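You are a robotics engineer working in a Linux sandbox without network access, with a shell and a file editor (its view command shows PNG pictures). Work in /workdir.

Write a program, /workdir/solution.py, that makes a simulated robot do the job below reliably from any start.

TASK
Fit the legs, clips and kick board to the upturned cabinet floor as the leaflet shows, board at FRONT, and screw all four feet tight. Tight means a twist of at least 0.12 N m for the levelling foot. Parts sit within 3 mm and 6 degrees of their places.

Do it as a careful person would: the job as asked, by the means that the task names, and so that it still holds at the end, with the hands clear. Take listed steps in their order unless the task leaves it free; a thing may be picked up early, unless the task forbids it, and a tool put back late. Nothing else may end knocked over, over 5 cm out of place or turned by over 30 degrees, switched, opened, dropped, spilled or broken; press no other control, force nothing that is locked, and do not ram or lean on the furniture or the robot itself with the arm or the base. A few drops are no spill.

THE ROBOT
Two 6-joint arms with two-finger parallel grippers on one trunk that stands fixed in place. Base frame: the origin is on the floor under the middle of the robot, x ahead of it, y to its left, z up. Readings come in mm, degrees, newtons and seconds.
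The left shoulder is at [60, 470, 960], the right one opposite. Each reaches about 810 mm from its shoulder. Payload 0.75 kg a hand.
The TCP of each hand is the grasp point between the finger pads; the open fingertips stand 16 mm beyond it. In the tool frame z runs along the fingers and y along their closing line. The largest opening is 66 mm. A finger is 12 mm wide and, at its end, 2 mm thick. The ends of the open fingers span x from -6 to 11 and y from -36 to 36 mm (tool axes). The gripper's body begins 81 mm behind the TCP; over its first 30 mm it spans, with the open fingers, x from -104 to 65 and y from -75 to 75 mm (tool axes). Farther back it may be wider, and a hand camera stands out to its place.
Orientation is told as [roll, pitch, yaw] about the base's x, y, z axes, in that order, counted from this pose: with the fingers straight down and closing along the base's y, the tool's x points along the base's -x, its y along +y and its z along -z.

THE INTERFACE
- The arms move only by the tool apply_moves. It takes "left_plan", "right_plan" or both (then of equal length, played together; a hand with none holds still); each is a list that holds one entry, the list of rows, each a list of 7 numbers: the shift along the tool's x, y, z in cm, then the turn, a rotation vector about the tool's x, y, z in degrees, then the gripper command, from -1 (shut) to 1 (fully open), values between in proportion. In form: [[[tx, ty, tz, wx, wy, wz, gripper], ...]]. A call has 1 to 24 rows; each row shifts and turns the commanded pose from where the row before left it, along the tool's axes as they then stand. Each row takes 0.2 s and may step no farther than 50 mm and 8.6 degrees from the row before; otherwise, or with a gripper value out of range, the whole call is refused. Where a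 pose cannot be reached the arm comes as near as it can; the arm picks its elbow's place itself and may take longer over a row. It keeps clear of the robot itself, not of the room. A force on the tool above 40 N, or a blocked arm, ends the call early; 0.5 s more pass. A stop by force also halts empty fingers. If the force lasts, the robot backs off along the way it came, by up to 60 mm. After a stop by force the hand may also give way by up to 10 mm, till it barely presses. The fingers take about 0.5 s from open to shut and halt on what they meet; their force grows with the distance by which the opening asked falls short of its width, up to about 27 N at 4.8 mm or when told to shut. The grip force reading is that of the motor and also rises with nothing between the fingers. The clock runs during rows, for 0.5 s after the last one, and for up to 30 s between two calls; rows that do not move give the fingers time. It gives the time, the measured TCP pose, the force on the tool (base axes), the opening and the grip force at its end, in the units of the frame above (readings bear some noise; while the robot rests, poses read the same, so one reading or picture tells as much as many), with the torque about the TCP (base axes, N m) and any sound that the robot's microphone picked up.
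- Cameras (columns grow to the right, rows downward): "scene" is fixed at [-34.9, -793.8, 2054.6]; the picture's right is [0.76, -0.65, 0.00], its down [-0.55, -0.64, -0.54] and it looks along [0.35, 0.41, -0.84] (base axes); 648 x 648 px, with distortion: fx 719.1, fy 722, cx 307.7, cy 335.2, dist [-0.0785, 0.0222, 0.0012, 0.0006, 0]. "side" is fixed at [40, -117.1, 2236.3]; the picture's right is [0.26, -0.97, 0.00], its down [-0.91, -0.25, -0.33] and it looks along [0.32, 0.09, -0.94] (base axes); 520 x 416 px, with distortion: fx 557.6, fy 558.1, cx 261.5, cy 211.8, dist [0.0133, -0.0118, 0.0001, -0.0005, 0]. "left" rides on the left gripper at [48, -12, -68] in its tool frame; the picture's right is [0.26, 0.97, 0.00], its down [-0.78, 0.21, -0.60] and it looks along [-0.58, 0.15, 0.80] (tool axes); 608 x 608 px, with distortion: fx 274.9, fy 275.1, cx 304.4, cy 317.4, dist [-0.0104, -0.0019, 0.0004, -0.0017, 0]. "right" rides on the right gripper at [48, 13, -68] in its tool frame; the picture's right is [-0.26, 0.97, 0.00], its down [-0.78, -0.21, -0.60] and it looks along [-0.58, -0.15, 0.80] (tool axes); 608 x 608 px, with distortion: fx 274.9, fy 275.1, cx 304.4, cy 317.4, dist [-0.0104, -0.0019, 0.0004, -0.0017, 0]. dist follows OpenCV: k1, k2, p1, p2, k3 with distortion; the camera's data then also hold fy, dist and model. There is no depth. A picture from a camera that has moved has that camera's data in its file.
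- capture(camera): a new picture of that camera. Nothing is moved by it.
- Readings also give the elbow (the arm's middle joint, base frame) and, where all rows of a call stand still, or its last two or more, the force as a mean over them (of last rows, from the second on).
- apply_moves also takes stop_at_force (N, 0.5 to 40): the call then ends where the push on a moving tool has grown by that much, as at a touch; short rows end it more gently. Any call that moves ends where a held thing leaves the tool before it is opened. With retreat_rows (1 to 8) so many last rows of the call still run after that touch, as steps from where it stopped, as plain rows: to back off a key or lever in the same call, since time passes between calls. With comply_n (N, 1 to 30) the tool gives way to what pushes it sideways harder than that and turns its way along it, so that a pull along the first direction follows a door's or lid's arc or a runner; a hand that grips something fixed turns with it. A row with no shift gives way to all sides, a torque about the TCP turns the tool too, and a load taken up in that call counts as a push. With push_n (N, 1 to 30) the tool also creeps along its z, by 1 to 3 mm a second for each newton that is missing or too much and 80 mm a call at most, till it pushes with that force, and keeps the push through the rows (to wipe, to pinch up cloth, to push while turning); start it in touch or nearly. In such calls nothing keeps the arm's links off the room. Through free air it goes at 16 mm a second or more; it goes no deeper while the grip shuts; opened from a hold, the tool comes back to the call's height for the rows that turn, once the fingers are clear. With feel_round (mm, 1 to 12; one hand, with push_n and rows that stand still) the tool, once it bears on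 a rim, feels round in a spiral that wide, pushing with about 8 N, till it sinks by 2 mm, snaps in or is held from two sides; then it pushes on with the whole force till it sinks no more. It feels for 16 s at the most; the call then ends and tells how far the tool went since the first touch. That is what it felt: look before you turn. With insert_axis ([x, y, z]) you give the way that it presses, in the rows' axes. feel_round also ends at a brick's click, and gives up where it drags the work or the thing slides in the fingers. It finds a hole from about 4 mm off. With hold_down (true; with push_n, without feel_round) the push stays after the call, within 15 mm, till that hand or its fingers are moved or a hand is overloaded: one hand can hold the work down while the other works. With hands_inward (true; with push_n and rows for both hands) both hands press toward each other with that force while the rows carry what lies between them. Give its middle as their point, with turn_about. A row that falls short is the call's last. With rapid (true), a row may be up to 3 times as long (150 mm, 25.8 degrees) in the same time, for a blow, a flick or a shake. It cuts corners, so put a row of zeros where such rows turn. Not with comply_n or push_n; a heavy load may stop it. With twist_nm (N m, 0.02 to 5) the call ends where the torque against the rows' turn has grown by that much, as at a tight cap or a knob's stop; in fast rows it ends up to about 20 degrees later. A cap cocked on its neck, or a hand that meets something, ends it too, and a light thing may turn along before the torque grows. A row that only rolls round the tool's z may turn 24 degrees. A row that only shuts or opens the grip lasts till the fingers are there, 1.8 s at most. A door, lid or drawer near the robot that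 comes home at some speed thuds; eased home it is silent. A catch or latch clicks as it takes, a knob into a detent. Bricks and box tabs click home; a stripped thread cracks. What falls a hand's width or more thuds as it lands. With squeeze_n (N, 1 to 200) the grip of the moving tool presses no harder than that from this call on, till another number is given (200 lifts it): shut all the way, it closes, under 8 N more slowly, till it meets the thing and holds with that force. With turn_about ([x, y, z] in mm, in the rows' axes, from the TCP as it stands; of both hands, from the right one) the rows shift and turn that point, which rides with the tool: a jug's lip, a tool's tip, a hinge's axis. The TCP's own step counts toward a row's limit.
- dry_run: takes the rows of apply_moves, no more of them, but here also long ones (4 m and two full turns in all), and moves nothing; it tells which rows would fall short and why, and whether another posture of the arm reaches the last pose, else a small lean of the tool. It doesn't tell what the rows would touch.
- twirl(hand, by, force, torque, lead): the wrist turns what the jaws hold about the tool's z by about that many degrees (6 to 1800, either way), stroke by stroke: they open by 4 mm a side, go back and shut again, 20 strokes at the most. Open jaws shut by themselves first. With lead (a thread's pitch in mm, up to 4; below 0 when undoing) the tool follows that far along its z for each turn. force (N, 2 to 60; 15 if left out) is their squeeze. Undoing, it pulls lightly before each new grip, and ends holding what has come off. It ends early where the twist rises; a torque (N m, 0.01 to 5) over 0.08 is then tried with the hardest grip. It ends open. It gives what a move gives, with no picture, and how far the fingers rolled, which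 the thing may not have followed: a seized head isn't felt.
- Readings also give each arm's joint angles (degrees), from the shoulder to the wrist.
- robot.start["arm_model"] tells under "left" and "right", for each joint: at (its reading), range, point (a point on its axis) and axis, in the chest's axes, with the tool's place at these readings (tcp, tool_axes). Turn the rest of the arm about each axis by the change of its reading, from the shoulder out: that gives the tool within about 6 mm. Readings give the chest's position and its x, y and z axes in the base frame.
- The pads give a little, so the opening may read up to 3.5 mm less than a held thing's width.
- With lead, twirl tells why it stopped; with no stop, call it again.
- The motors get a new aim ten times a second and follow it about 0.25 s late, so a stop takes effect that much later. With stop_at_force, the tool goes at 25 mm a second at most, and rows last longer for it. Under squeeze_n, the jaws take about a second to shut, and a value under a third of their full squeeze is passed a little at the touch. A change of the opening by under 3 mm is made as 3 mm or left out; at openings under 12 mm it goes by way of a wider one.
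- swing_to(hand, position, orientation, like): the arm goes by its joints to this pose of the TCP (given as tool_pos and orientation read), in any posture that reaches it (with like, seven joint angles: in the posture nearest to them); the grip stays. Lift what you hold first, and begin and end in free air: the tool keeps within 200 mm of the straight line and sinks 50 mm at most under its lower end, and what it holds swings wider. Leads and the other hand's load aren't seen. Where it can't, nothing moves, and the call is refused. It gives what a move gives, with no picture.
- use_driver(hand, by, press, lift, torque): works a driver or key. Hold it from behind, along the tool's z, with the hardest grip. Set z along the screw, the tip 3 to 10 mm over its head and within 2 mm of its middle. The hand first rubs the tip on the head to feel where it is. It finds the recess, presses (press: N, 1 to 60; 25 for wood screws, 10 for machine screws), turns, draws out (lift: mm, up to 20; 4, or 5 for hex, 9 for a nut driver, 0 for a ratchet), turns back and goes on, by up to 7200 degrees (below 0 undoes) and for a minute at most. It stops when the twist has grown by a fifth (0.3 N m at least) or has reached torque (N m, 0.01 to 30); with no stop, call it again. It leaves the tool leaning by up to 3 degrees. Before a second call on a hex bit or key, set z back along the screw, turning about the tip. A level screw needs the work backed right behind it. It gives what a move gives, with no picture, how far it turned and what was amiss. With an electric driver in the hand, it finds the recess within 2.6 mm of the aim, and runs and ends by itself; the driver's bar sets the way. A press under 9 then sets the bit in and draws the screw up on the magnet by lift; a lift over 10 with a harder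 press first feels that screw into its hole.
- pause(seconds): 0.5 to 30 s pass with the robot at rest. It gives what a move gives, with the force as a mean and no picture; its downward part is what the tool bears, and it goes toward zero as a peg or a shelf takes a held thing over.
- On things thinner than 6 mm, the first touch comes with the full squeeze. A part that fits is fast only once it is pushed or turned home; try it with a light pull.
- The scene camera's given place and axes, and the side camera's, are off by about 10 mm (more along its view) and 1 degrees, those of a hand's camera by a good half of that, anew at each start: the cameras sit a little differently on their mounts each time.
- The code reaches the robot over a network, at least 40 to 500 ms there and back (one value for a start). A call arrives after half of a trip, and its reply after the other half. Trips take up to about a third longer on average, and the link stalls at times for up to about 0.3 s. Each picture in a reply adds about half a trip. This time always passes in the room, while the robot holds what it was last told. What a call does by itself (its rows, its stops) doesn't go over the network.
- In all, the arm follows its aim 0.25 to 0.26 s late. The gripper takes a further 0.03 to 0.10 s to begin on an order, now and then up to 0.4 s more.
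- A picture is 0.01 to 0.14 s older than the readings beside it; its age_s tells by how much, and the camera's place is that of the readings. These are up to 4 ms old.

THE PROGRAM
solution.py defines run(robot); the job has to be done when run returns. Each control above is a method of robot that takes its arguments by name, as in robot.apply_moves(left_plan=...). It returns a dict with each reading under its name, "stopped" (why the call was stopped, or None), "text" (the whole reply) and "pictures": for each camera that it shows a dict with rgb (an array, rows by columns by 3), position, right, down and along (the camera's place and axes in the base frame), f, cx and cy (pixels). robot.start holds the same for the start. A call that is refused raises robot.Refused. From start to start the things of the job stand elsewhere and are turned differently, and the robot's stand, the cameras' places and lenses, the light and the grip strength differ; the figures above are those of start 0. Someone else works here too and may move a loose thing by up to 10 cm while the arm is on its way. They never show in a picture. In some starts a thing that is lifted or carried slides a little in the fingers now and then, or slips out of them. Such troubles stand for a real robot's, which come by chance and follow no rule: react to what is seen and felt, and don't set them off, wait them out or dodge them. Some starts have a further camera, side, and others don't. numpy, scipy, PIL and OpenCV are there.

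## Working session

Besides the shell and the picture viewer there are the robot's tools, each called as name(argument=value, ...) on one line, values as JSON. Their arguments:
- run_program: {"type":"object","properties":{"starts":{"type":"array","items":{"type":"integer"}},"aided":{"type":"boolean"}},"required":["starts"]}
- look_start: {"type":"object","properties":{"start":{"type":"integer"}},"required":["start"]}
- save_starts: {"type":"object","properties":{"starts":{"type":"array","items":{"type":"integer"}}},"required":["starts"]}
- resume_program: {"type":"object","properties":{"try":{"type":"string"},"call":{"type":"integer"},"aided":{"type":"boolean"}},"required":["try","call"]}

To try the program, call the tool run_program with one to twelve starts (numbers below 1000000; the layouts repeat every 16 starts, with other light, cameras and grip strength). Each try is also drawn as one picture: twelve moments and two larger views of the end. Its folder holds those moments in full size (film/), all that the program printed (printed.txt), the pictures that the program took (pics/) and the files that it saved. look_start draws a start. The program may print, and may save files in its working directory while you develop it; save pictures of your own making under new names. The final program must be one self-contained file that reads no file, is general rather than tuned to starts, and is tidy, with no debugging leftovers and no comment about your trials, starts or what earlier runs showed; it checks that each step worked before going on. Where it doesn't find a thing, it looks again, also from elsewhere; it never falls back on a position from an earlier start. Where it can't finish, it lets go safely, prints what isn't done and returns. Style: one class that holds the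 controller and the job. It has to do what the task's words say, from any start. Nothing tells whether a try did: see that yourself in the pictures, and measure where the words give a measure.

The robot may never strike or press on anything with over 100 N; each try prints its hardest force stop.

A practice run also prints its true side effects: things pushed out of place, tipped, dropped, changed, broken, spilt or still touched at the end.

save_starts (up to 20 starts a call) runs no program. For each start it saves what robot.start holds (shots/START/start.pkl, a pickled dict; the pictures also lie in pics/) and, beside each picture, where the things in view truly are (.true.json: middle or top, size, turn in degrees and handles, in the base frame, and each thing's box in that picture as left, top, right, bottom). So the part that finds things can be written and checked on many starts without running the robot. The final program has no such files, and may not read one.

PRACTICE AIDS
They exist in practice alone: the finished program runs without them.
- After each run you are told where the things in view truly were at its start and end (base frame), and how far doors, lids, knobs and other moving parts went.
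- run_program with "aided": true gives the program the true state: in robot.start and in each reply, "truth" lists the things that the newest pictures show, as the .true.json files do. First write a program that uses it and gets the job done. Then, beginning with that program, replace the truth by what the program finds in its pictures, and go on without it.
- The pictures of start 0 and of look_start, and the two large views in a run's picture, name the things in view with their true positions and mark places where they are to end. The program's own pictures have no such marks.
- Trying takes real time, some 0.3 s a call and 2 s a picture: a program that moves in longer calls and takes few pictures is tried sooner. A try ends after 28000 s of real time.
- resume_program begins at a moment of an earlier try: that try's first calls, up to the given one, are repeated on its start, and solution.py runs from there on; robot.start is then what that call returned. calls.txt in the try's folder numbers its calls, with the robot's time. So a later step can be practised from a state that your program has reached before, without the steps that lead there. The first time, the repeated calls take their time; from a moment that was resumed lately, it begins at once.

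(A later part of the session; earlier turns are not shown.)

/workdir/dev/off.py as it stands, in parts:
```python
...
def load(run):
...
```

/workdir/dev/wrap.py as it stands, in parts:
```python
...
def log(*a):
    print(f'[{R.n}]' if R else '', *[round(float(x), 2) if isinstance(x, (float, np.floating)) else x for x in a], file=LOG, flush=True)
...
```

View /workdir/v/a.png

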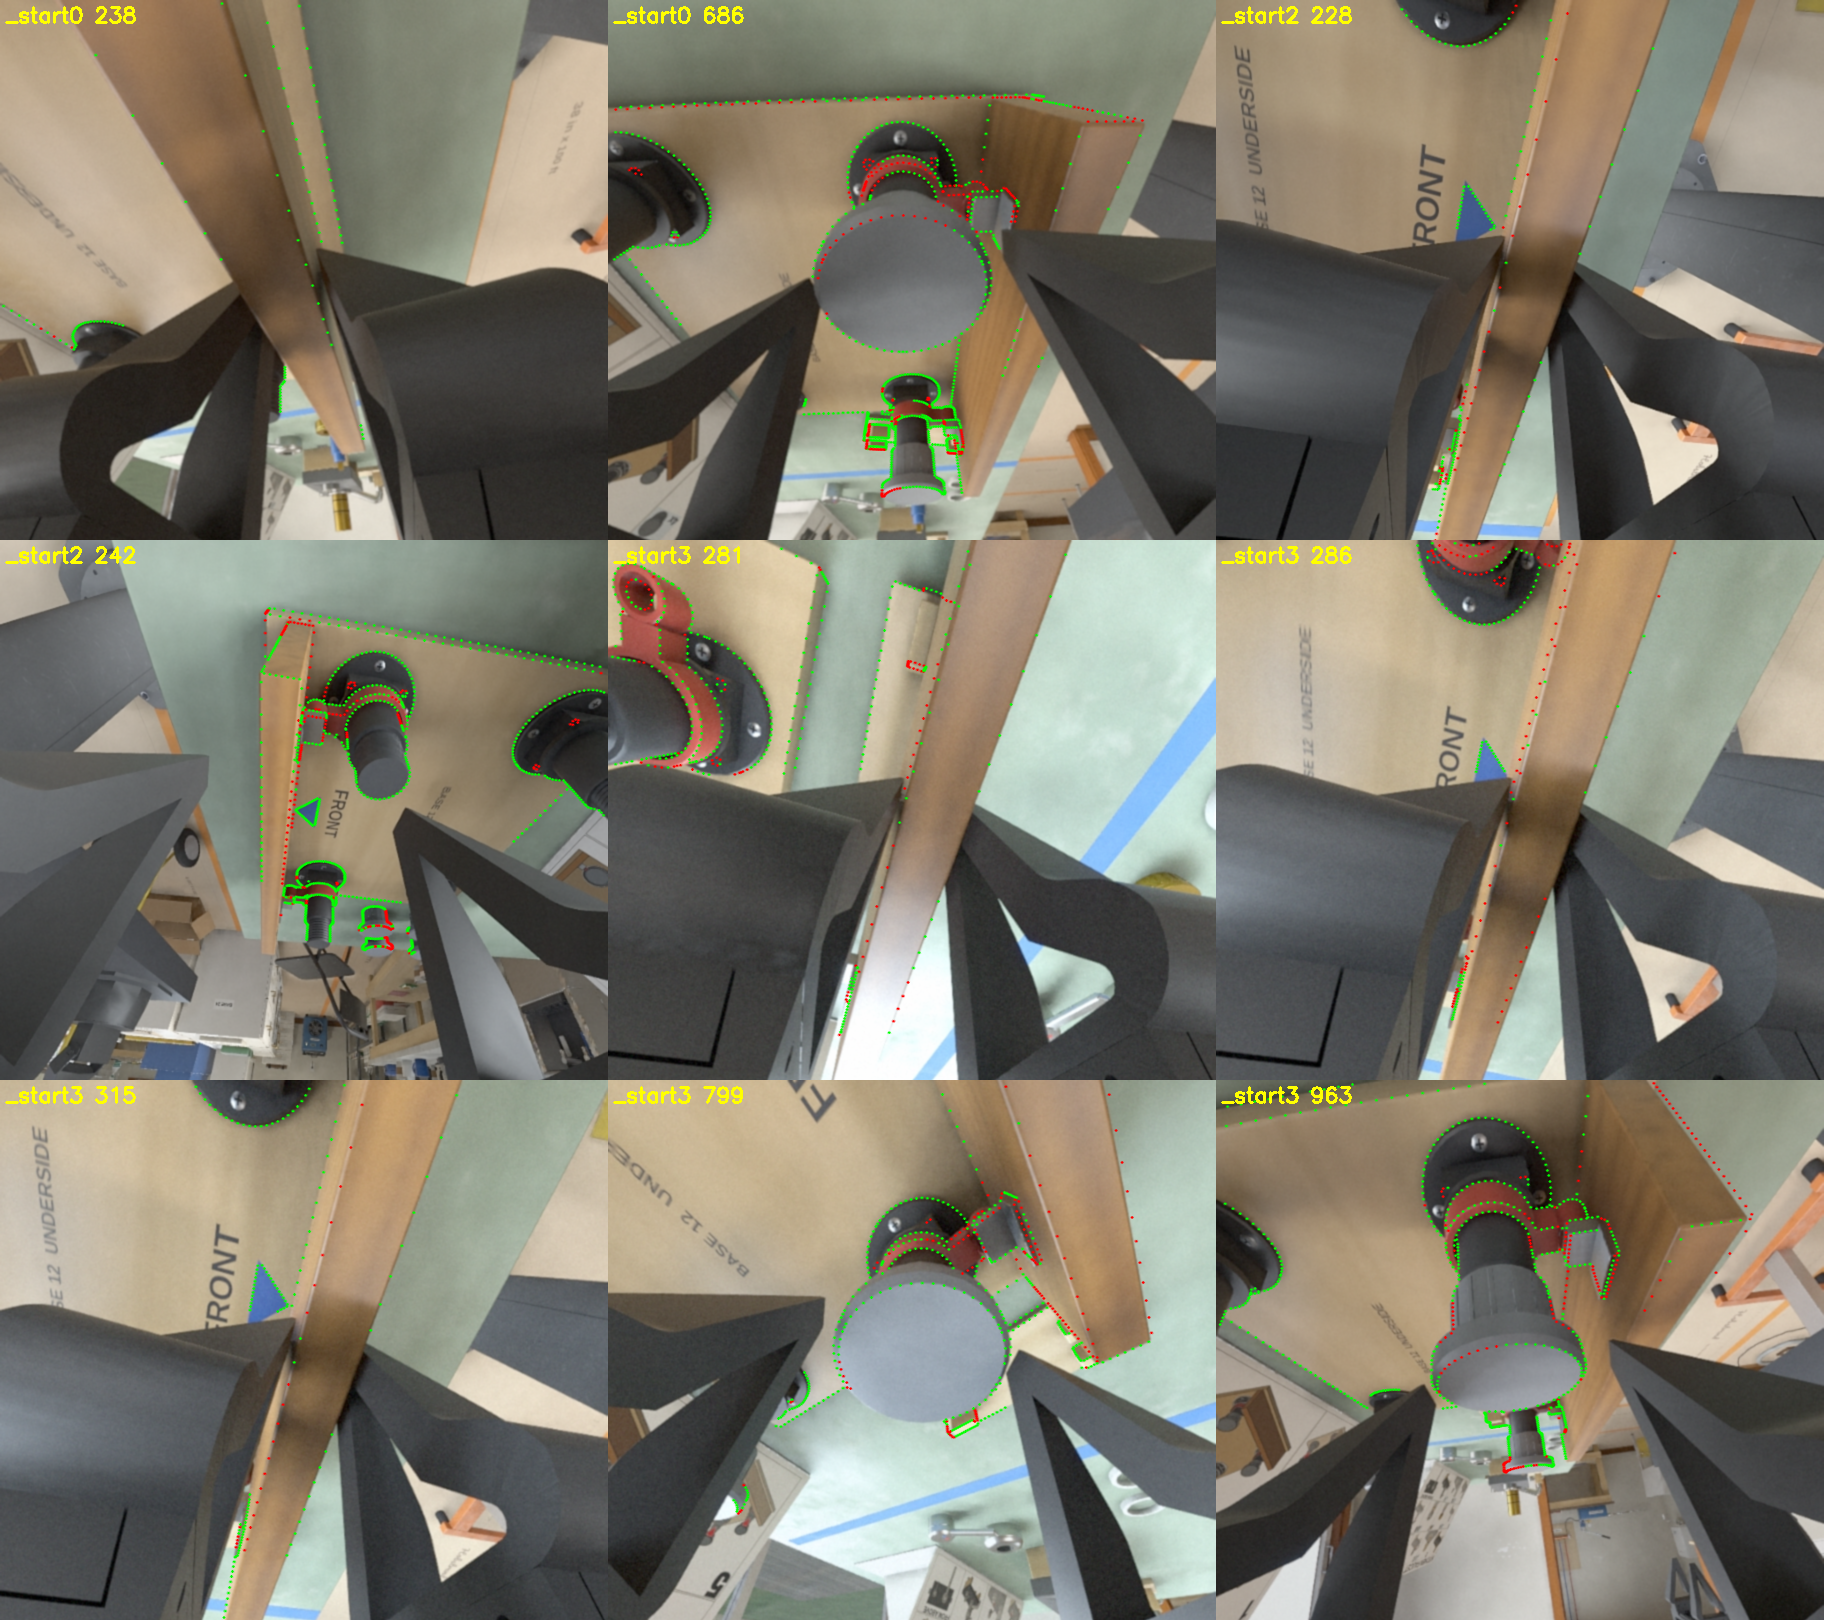

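```bash
cd /workdir; grep -n "strokes\|stroke \|  foot \|tight\|width" runs/015_start0/debug.txt | sed -n '/strokes/,$p' | cut -d: -f2- | cut -c1-150 | head -90; tail -30 runs/015_start0/printed.txt | cut -c1-400
```

```text
[301] strokes left 11.08 0 70 tilt 55.0
[307]    width 51.4 2.0
[308]    stroke 69.92 [1.63 3.12 0.41] 50.7 [-19.5, 7.9, 0.2] [-0.04, -0.22, 0.28]
[310]    foot 69.92 [ 87.44 105.65  90.71] 0.6 False 0
[311]    width 51.3 0.0
[312]    stroke 69.82 [ 1.29 -0.53  0.5 ] 50.2 [-12.2, 4.9, -0.2] [-0.16, -0.25, 0.28]
[314]    foot 139.74 [ 87.32 105.6   89.99] 0.59 False 0
[315]    width 51.8 1.7
[316]    stroke 69.94 [ 1.63 -0.08  0.36] 51.0 [-9.8, 3.7, 0.3] [-0.11, -0.13, 0.25]
[318]    foot 209.68 [ 87.19 105.58  89.37] 0.64 False 0
[319]    width 51.8 1.6
[320]    stroke 70.02 [0.94 2.18 0.54] 51.1 [7.5, -3.3, 0.8] [0.17, 0.04, -0.07]
[322]    foot 279.7 [ 87.21 105.61  88.84] 0.7 False 0
[324]    width 51.3 0.0
[325]    stroke 69.97 [1.29 0.69 0.37] 50.2 [8.6, -5.2, 0.0] [0.07, -0.28, 0.3]
[327]    foot 349.66 [ 87.27 105.67  88.36] 0.55 False 0
[331]    width 51.4 0.9
[332]    stroke 69.9 [ 0.24 -1.57  0.2 ] 50.9 [-10.4, 3.9, -0.1] [-0.09, -0.17, 0.22]
[334]    foot 419.56 [ 87.46 105.74  87.93] 0.44 False 0
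[335]    width 51.3 6.7
[336]    stroke 69.87 [0.39 1.68 0.09] 51.1 [-13.8, 3.8, -0.4] [-0.08, -0.24, 0.32]
[338]    foot 489.43 [ 87.48 105.68  87.3 ] 0.44 False 0
[339]    width 51.1 0.0
[340]    stroke 70.04 [0.83 1.27 0.33] 50.4 [-16.5, 7.5, 0.1] [-0.1, -0.21, 0.32]
[342]    foot 559.48 [ 87.58 105.62  86.7 ] 0.46 False 0
[343]    width 50.5 6.4
[344]    stroke 70.17 [1.6  4.29 0.39] 50.5 [-23.5, 10.1, 0.6] [-0.05, -0.15, 0.28]
[346]    foot 629.64 [ 87.51 105.49  86.05] 0.51 False 0
[347]    width 51.6 1.6
[348]    stroke 69.85 [ 0.33 -1.77  0.36] 51.1 [10.7, -5.6, 0.4] [-0.07, -0.21, 0.29]
[350]    foot 699.49 [ 87.3  105.33  85.32] 0.51 False 0
[351]    width 51.6 1.7
[352]    stroke 69.79 [0.59 3.98 0.85] 50.7 [16.4, -8.3, 0.3] [0.13, -0.02, -0.1]
[354]    foot 769.27 [ 87.12 105.23  84.73] 0.66 False 0
[357]    width 50.4 5.7
[358]    stroke 69.93 [0.62 0.96 0.35] 50.2 [10.6, -4.6, 0.3] [0.01, -0.05, 0.01]
[360]    foot 839.2 [ 87.01 105.19  84.16] 0.64 False 0
[363]    width 51.3 7.0
[364]    stroke 69.92 [0.9  1.58 0.33] 51.1 [16.2, -7.4, 0.3] [0.09, 0.08, -0.02]
[366]    foot 909.13 [ 86.93 105.23  83.66] 0.64 False 0
[369]    width 51.8 0.2
[370]    stroke 69.9 [1.49 0.18 0.61] 51.0 [-14.9, 6.4, -0.4] [-0.08, -0.3, 0.32]
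[372]    foot 979.02 [ 86.88 105.27  83.08] 0.73 False 69.92
[375]    width 50.2 3.8
[376]    stroke 70.06 [0.92 2.89 0.43] 50.2 [-12.6, 4.6, -0.1] [-0.16, -0.23, 0.29]
[378]    foot 1049.08 [ 86.93 105.33  82.57] 0.66 False 139.82
[379]    width 51.1 5.0
[380]    stroke 69.86 [2.92 1.09 0.08] 50.2 [6.3, -3.7, -0.5] [-0.01, -0.1, 0.22]
[382]    foot 1118.94 [ 86.81 105.23  82.23] 0.64 False 209.88
[385]    width 51.1 6.6
[387]    stroke 32.53 [2.64 1.   0.8 ] 47.9 [-1.4, -0.8, 0.3] [0.16, 0.08, 0.03]
[389]    foot 1151.47 [ 86.8  105.23  82.23] 0.33 True 279.74
[390] CHECKPOINT tight_rear_left_foot call 390 time 763.5
[399]    width 50.4 26.9
[418] strokes right 8.29 70 80 tilt 45.0
[423]    width 51.6 0.0
[424]    stroke 79.94 [1.58 2.41 0.6 ] 50.2 [-2.5, -1.7, -1.4] [-0.14, 0.06, -0.07]
[426]    foot 79.94 [  87.56 -104.86   91.02] 0.45 False 0
[431]    width 50.9 4.4
[432]    stroke 79.61 [1.35 1.49 0.55] 50.2 [14.0, 12.0, 2.0] [-0.16, 0.29, -0.24]
[434]    foot 159.55 [  87.55 -104.73   90.29] 0.48 False 0
[435]    width 51.3 0.6
[436]    stroke 79.82 [1.66 1.06 0.32] 50.5 [4.7, 3.2, 0.1] [-0.15, 0.17, -0.17]
[438]    foot 239.37 [  87.56 -104.85   89.65] 0.45 False 0
[440]    width 53.5 0.0
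[441]    stroke 79.72 [ 2.57 -0.23  0.32] 50.9 [5.6, 5.5, -0.5] [-0.26, 0.21, -0.24]
[443]    foot 319.09 [  87.5  -104.7    89.04] 0.45 False 0
[446]    width 51.4 0.9
[447]    stroke 79.71 [ 1.97 -1.05  0.33] 50.9 [-4.3, -3.6, -0.5] [-0.09, -0.05, 0.02]
[449]    foot 398.8 [  87.46 -104.8    88.49] 0.47 False 0
[450]    width 51.0 6.8
[451]    stroke 79.62 [ 3.3  -2.37  0.28] 50.9 [-12.1, -10.7, -1.7] [0.17, -0.26, 0.32]
[453]    foot 478.43 [  87.43 -104.64   87.69] 0.55 False 0
[456]    width 51.1 6.6
[457]    stroke 79.55 [ 2.6  -1.09  0.31] 51.0 [-6.5, -5.3, -0.3] [-0.05, -0.05, -0.02]
[459]    foot 557.97 [  87.42 -104.71   87.12] 0.5 False 0
[461]    width 51.3 6.6
[462]    stroke 79.54 [ 3.87 -1.55  0.4 ] 51.1 [8.4, 9.3, 0.0] [-0.15, 0.04, -0.09]
[464]    foot 637.52 [  87.36 -104.59   86.45] 0.55 False 0
[468]    width 50.9 6.2
[469]    stroke 79.59 [2.77 1.24 0.54] 50.9 [-13.8, -11.9, -1.7] [0.08, -0.22, 0.26]
[471]    foot 717.11 [  87.35 -104.69   85.82] 0.52 False 0
[473]    width 51.8 2.0
[474]    stroke 79.59 [2.96 2.05 0.55] 51.1 [-15.4, -13.0, 0.0] [0.15, -0.25, 0.24]
[476]    foot 796.7 [  87.33 -104.56   85.09] 0.63 False 0
[479]    width 52.0 0.0
[480]    stroke 79.73 [1.94 0.64 0.48] 50.9 [-13.4, -11.1, -1.3] [-0.04, -0.1, 0.04]
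[482]    foot 876.43 [  87.33 -104.66   84.51] 0.58 False 0
[483]    width 52.0 0.3
[484]    stroke 79.69 [ 3.02 -0.69  0.66] 50.9 [1.0, 1.7, -0.2] [-0.04, 0.05, -0.02]
calls 726 time 1504.8 undone [] failures 2
```

```bash
cd /workdir; ls runs/015_start0 | head -40; tail -5 runs/015_start0/calls.txt | cut -c1-300; python3 - <<'E'
import pickle
L=pickle.load(open('/workdir/runs/015_start0/log.pkl','rb'))
for n in (384,385,386,387,388):
    e=L[n]; r=e['reply']; print(n,e['name'],{k:(v if 'plan' not in k else len(v[0])) for k,v in e['args'].items()}); print('   ',r.get('text','')[:700].replace('\n',' | '))
t=[e['reply']['truth'] for e in L if e.get('reply',{}).get('truth')][-1]; print(t)
E
```

```text
calls.txt
cp_0026_surveyed.pkl
cp_0039_held_rear_left_leg.pkl
cp_0051_rear_left_leg.pkl
cp_0064_held_rear_right_leg.pkl
cp_0074_rear_right_leg.pkl
cp_0086_held_front_left_leg.pkl
cp_0098_front_left_leg.pkl
cp_0108_held_front_right_leg.pkl
cp_0120_front_right_leg.pkl
cp_0153_held_front_right_clip.pkl
cp_0168_front_right_clip.pkl
cp_0178_held_front_left_clip.pkl
cp_0200_front_left_clip.pkl
cp_0234_held_front_board.pkl
cp_0255_front_board.pkl
cp_0290_held_rear_left_foot.pkl
cp_0301_rear_left_foot.pkl
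cp_0390_tight_rear_left_foot.pkl
cp_0401_held_rear_right_foot.pkl
cp_0418_rear_right_foot.pkl
cp_0524_tight_rear_right_foot.pkl
cp_0534_held_front_left_foot.pkl
cp_0570_held_front_left_foot.pkl
cp_0583_front_left_foot.pkl
cp_0641_tight_front_left_foot.pkl
cp_0655_held_front_right_foot.pkl
cp_0672_front_right_foot.pkl
cp_0725_tight_front_right_foot.pkl
debug.txt
film
film.png
log.pkl
moves.pkl
pics
printed.txt
solution.py
st
722 1494.8 s swing_to
723 1497.1 s apply_moves
724 1497.2 s capture
725 1500.5 s apply_moves
726 1504.8 s apply_moves
384 apply_moves {'left_plan': 3}
    time: 753.7 | left_tool_pos: [647.4, 79.2, 866.3] | left_orientation: [3.4, -55.0, -3.2] | left_force: [10.1, -10.9, -2.8] | left_ft_torque: [0.1, 0.14, 0.21] | left_width: 66.0 | left_grasp_force: 0.0 | left_joint angles: [42.9, 59.6, 0.0, 45.8, -55.2, 43.7, 72.5] | left_elbow: [272.0, 272.9, 1060.0] | right_tool_pos: [260.0, -451.8, 1040.8] | right_orientation: [-0.8, 0.6, -0.5] | right_force: [0.2, -0.6, 0.8] | right_ft_torque: [-0.02, -0.01, 0.03] | right_width: 66.0 | right_grasp_force: 0.1 | right_joint angles: [5.9, -29.6, 0.0, 121.5, -0.8, 88.9, 6.4] | right_elbow: [-36.1, -480.0, 1250.1] | left joints allow a turn about the tool's z of: [240.0, -100.0] | chest position: [0.0, -0.1, 960.2] | chest axes: [[1.0, 0.0, 0.0],
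385 apply_moves {'left_plan': 3, 'squeeze_n': np.float64(8.0)}
    time: 755.2 | left_tool_pos: [647.7, 78.7, 866.8] | left_orientation: [2.8, -55.1, -2.7] | left_force: [7.8, -8.2, -0.1] | left_mean force: [2.21, -2.6, -1.03] | left_ft_torque: [-0.06, 0.1, 0.11] | left_width: 51.1 | left_grasp_force: 6.6 | left_joint angles: [42.9, 59.6, 0.0, 45.7, -55.1, 43.6, 72.6] | left_elbow: [272.0, 272.9, 1060.0] | right_tool_pos: [260.0, -451.8, 1040.8] | right_orientation: [-0.8, 0.6, -0.5] | right_force: [0.0, 0.0, -0.6] | right_mean force: [-0.14, 0.25, 0.38] | right_ft_torque: [-0.01, 0.05, 0.01] | right_width: 66.0 | right_grasp_force: 0.1 | right_joint angles: [5.9, -29.6, 0.0, 121.5, -0.8, 88.9, 6.4] | right_elbow: [-36.1, -480.0, 1250.1] | left joints allow a turn about the tool's z of: [240.0,
386 apply_moves {'left_plan': 13, 'twist_nm': 0.2}
    time: 758.0 | left_tool_pos: [649.2, 81.7, 865.2] | left_orientation: [3.3, -53.5, -36.0] | left_force: [3.0, -2.3, 1.0] | left_ft_torque: [0.18, 0.15, -0.19] | left_width: 48.1 | left_grasp_force: 5.8 | left_joint angles: [33.9, 50.7, 0.0, 62.8, -7.2, 13.0, 5.7] | left_elbow: [283.8, 320.1, 1104.2] | right_tool_pos: [260.1, -451.7, 1040.8] | right_orientation: [-0.8, 0.6, -0.5] | right_force: [0.3, 0.2, 0.0] | right_ft_torque: [-0.01, 0.0, 0.07] | right_width: 66.0 | right_grasp_force: 0.1 | right_joint angles: [5.9, -29.6, 0.0, 121.5, -0.8, 88.9, 6.4] | right_elbow: [-36.1, -480.0, 1250.1] | left joints allow a turn about the tool's z of: [190.0, -170.0] | chest position: [0.1, -0.1, 960.2] | chest axes: [[1.0, 0.0, -0.0001], 
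387 swing_to {'hand': 'left', 'position': [654.123059978742, 80.16439638866629, 890.9506920308617], 'orientation': [3.49014548191692, -55.96735408245706, -36.09027800886432]}
    time: 759.0 | left_tool_pos: [649.0, 81.2, 865.1] | left_orientation: [3.7, -53.5, -36.4] | left_force: [-1.4, -0.8, 0.3] | left_ft_torque: [0.16, 0.08, 0.03] | left_width: 47.9 | left_grasp_force: 5.3 | left_joint angles: [33.9, 50.8, 0.0, 62.8, -8.1, 13.0, 6.4] | left_elbow: [283.8, 319.1, 1104.0] | right_tool_pos: [260.0, -451.8, 1040.8] | right_orientation: [-0.8, 0.6, -0.5] | right_force: [0.3, 0.1, 0.4] | right_ft_torque: [-0.02, -0.02, -0.01] | right_width: 66.0 | right_grasp_force: 0.1 | right_joint angles: [5.9, -29.6, 0.0, 121.5, -0.8, 88.9, 6.4] | right_elbow: [-36.1, -480.0, 1250.1] | chest position: [0.0, -0.1, 960.2] | chest axes: [[1.0, 0.0, 0.0], [0.0, 1.0, 0.0], [0.0, 0.0, 1.0]]
388 apply_moves {'left_plan': 8}
    time: 761.3 | left_tool_pos: [649.2, 78.7, 867.4] | left_orientation: [2.7, -55.0, -2.7] | left_force: [-7.7, 9.1, -2.0] | left_ft_torque: [-0.15, -0.13, -0.31] | left_width: 65.8 | left_grasp_force: 0.0 | left_joint angles: [42.7, 59.9, 0.0, 44.9, -54.4, 43.8, 71.8] | left_elbow: [273.1, 274.0, 1059.2] | right_tool_pos: [260.0, -451.8, 1040.8] | right_orientation: [-0.8, 0.6, -0.5] | right_force: [-0.2, 0.4, 0.3] | right_ft_torque: [0.01, 0.01, 0.01] | right_width: 66.0 | right_grasp_force: 0.1 | right_joint angles: [5.9, -29.6, 0.0, 121.5, -0.8, 88.9, 6.4] | right_elbow: [-36.1, -480.0, 1250.1] | left joints allow a turn about the tool's z of: [240.0, -100.0] | chest position: [0.0, -0.1, 960.2] | chest axes: [[1.0, 0.0, 0.0],
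[{'name': 'cabinet floor panel', 'centre': [555.0, -27.0, 769.0], 'size': [290.0, 260.0, 38.0], 'yaw': -93.0, 'tilt': 0, 'foot_top_z': [750.0, 788.0]}, {'name': 'cabinet leg', 'centre': [648.0, 73.0, 815.0], 'size': [44.0, 43.0, 86.0], 'yaw': -3.0, 'tilt': 0, 'foot_top_z': [772.0, 858.0]}, {'name': 'cabinet leg', 'centre': [636.0, -136.0, 815.0], 'size': [44.0, 43.0, 86.0], 'yaw': -93.0, 'tilt': 0, 'foot_top_z': [772.0, 858.0]}, {'name': 'cabinet leg', 'centre': [491.0, -128.0, 815.0], 'size': [44.0, 43.0, 86.0], 'yaw': -93.0, 'tilt': 0, 'foot_top_z': [772.0, 858.0]}, {'name': 'cabinet leg', 'centre': [503.0, 81.0, 815.0], 'size': [44.0, 43.0, 86.0], 'yaw': -93.0, 'tilt': 0, 'foot_top_z': [772.0, 858.0]}, {'name': 'kick board clip', 'centre': [480.0, -128.0, 799.0], 'size': [40.0, 63.0, 14.0], 'yaw': -92.0, 'tilt': 0, 'foot_top_z': [792.0, 806.0]}, {'name': 'kick board clip', 'centre': [491.0, 82.0, 799.0], 'size': [40.0, 63.0, 14.0], 'yaw': -94.0, 'tilt': 0, 'foot_top_z': [792.0, 806.0]}, {'name': 'oak kick board', 'centre': [450.0, -21.0, 814.0], 'size': [290.0, 30.0, 92.0], 'yaw': -93.0, 'tilt': 0, 'foot_top_z': [768.0, 860.0]}, {'name': 'levelling foot', 'centre': [636.0, -136.0, 850.0], 'size': [52.0, 51.0, 36.0], 'yaw': -113.0, 'tilt': 0, 'foot_top_z': [832.0, 868.0]}, {'name': 'levelling foot', 'centre': [648.0, 73.0, 850.0], 'size': [52.0, 51.0, 36.0], 'yaw': -83.0, 'tilt': 0, 'foot_top_z': [832.0, 868.0]}, {'name': 'levelling foot', 'centre': [491.0, -128.0, 850.0], 'size': [52.0, 51.0, 36.0], 'yaw': -97.0, 'tilt': 0, 'foot_top_z': [832.0, 868.0]}, {'name': 'levelling foot', 'centre': [503.0, 81.0, 850.0], 'size': [52.0, 51.0, 36.0], 'yaw': -49.0, 'tilt': 0, 'foot_top_z': [832.0, 868.0]}, {'name': 'bearing ring', 'centre': [430.0, 425.0, 754.0], 'size': [50.0, 50.0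, 8.0], 'yaw': -90.0, 'tilt': 0, 'foot_top_z': [750.0, 758.0]}, {'name': 'bearing ring', 'centre': [430.0, 510.0, 754.0], 'size': [50.0, 50.0, 8.0], 'yaw': -90.0, 'tilt': 0, 'foot_top_z': [750.0, 758.0]}, {'name': 'faucet cartridge', 'centre': [518.0, 510.0, 782.0], 'size': [30.0, 33.0, 65.0], 'yaw': -90.0, 'tilt': 0, 'foot_top_z': [750.0, 815.0]}, {'name': 'cartridge nut', 'centre': [520.0, 425.0, 759.0], 'size': [47.0, 47.0, 18.0], 'yaw': -90.0, 'tilt': 0, 'foot_top_z': [750.0, 768.0]}]
```

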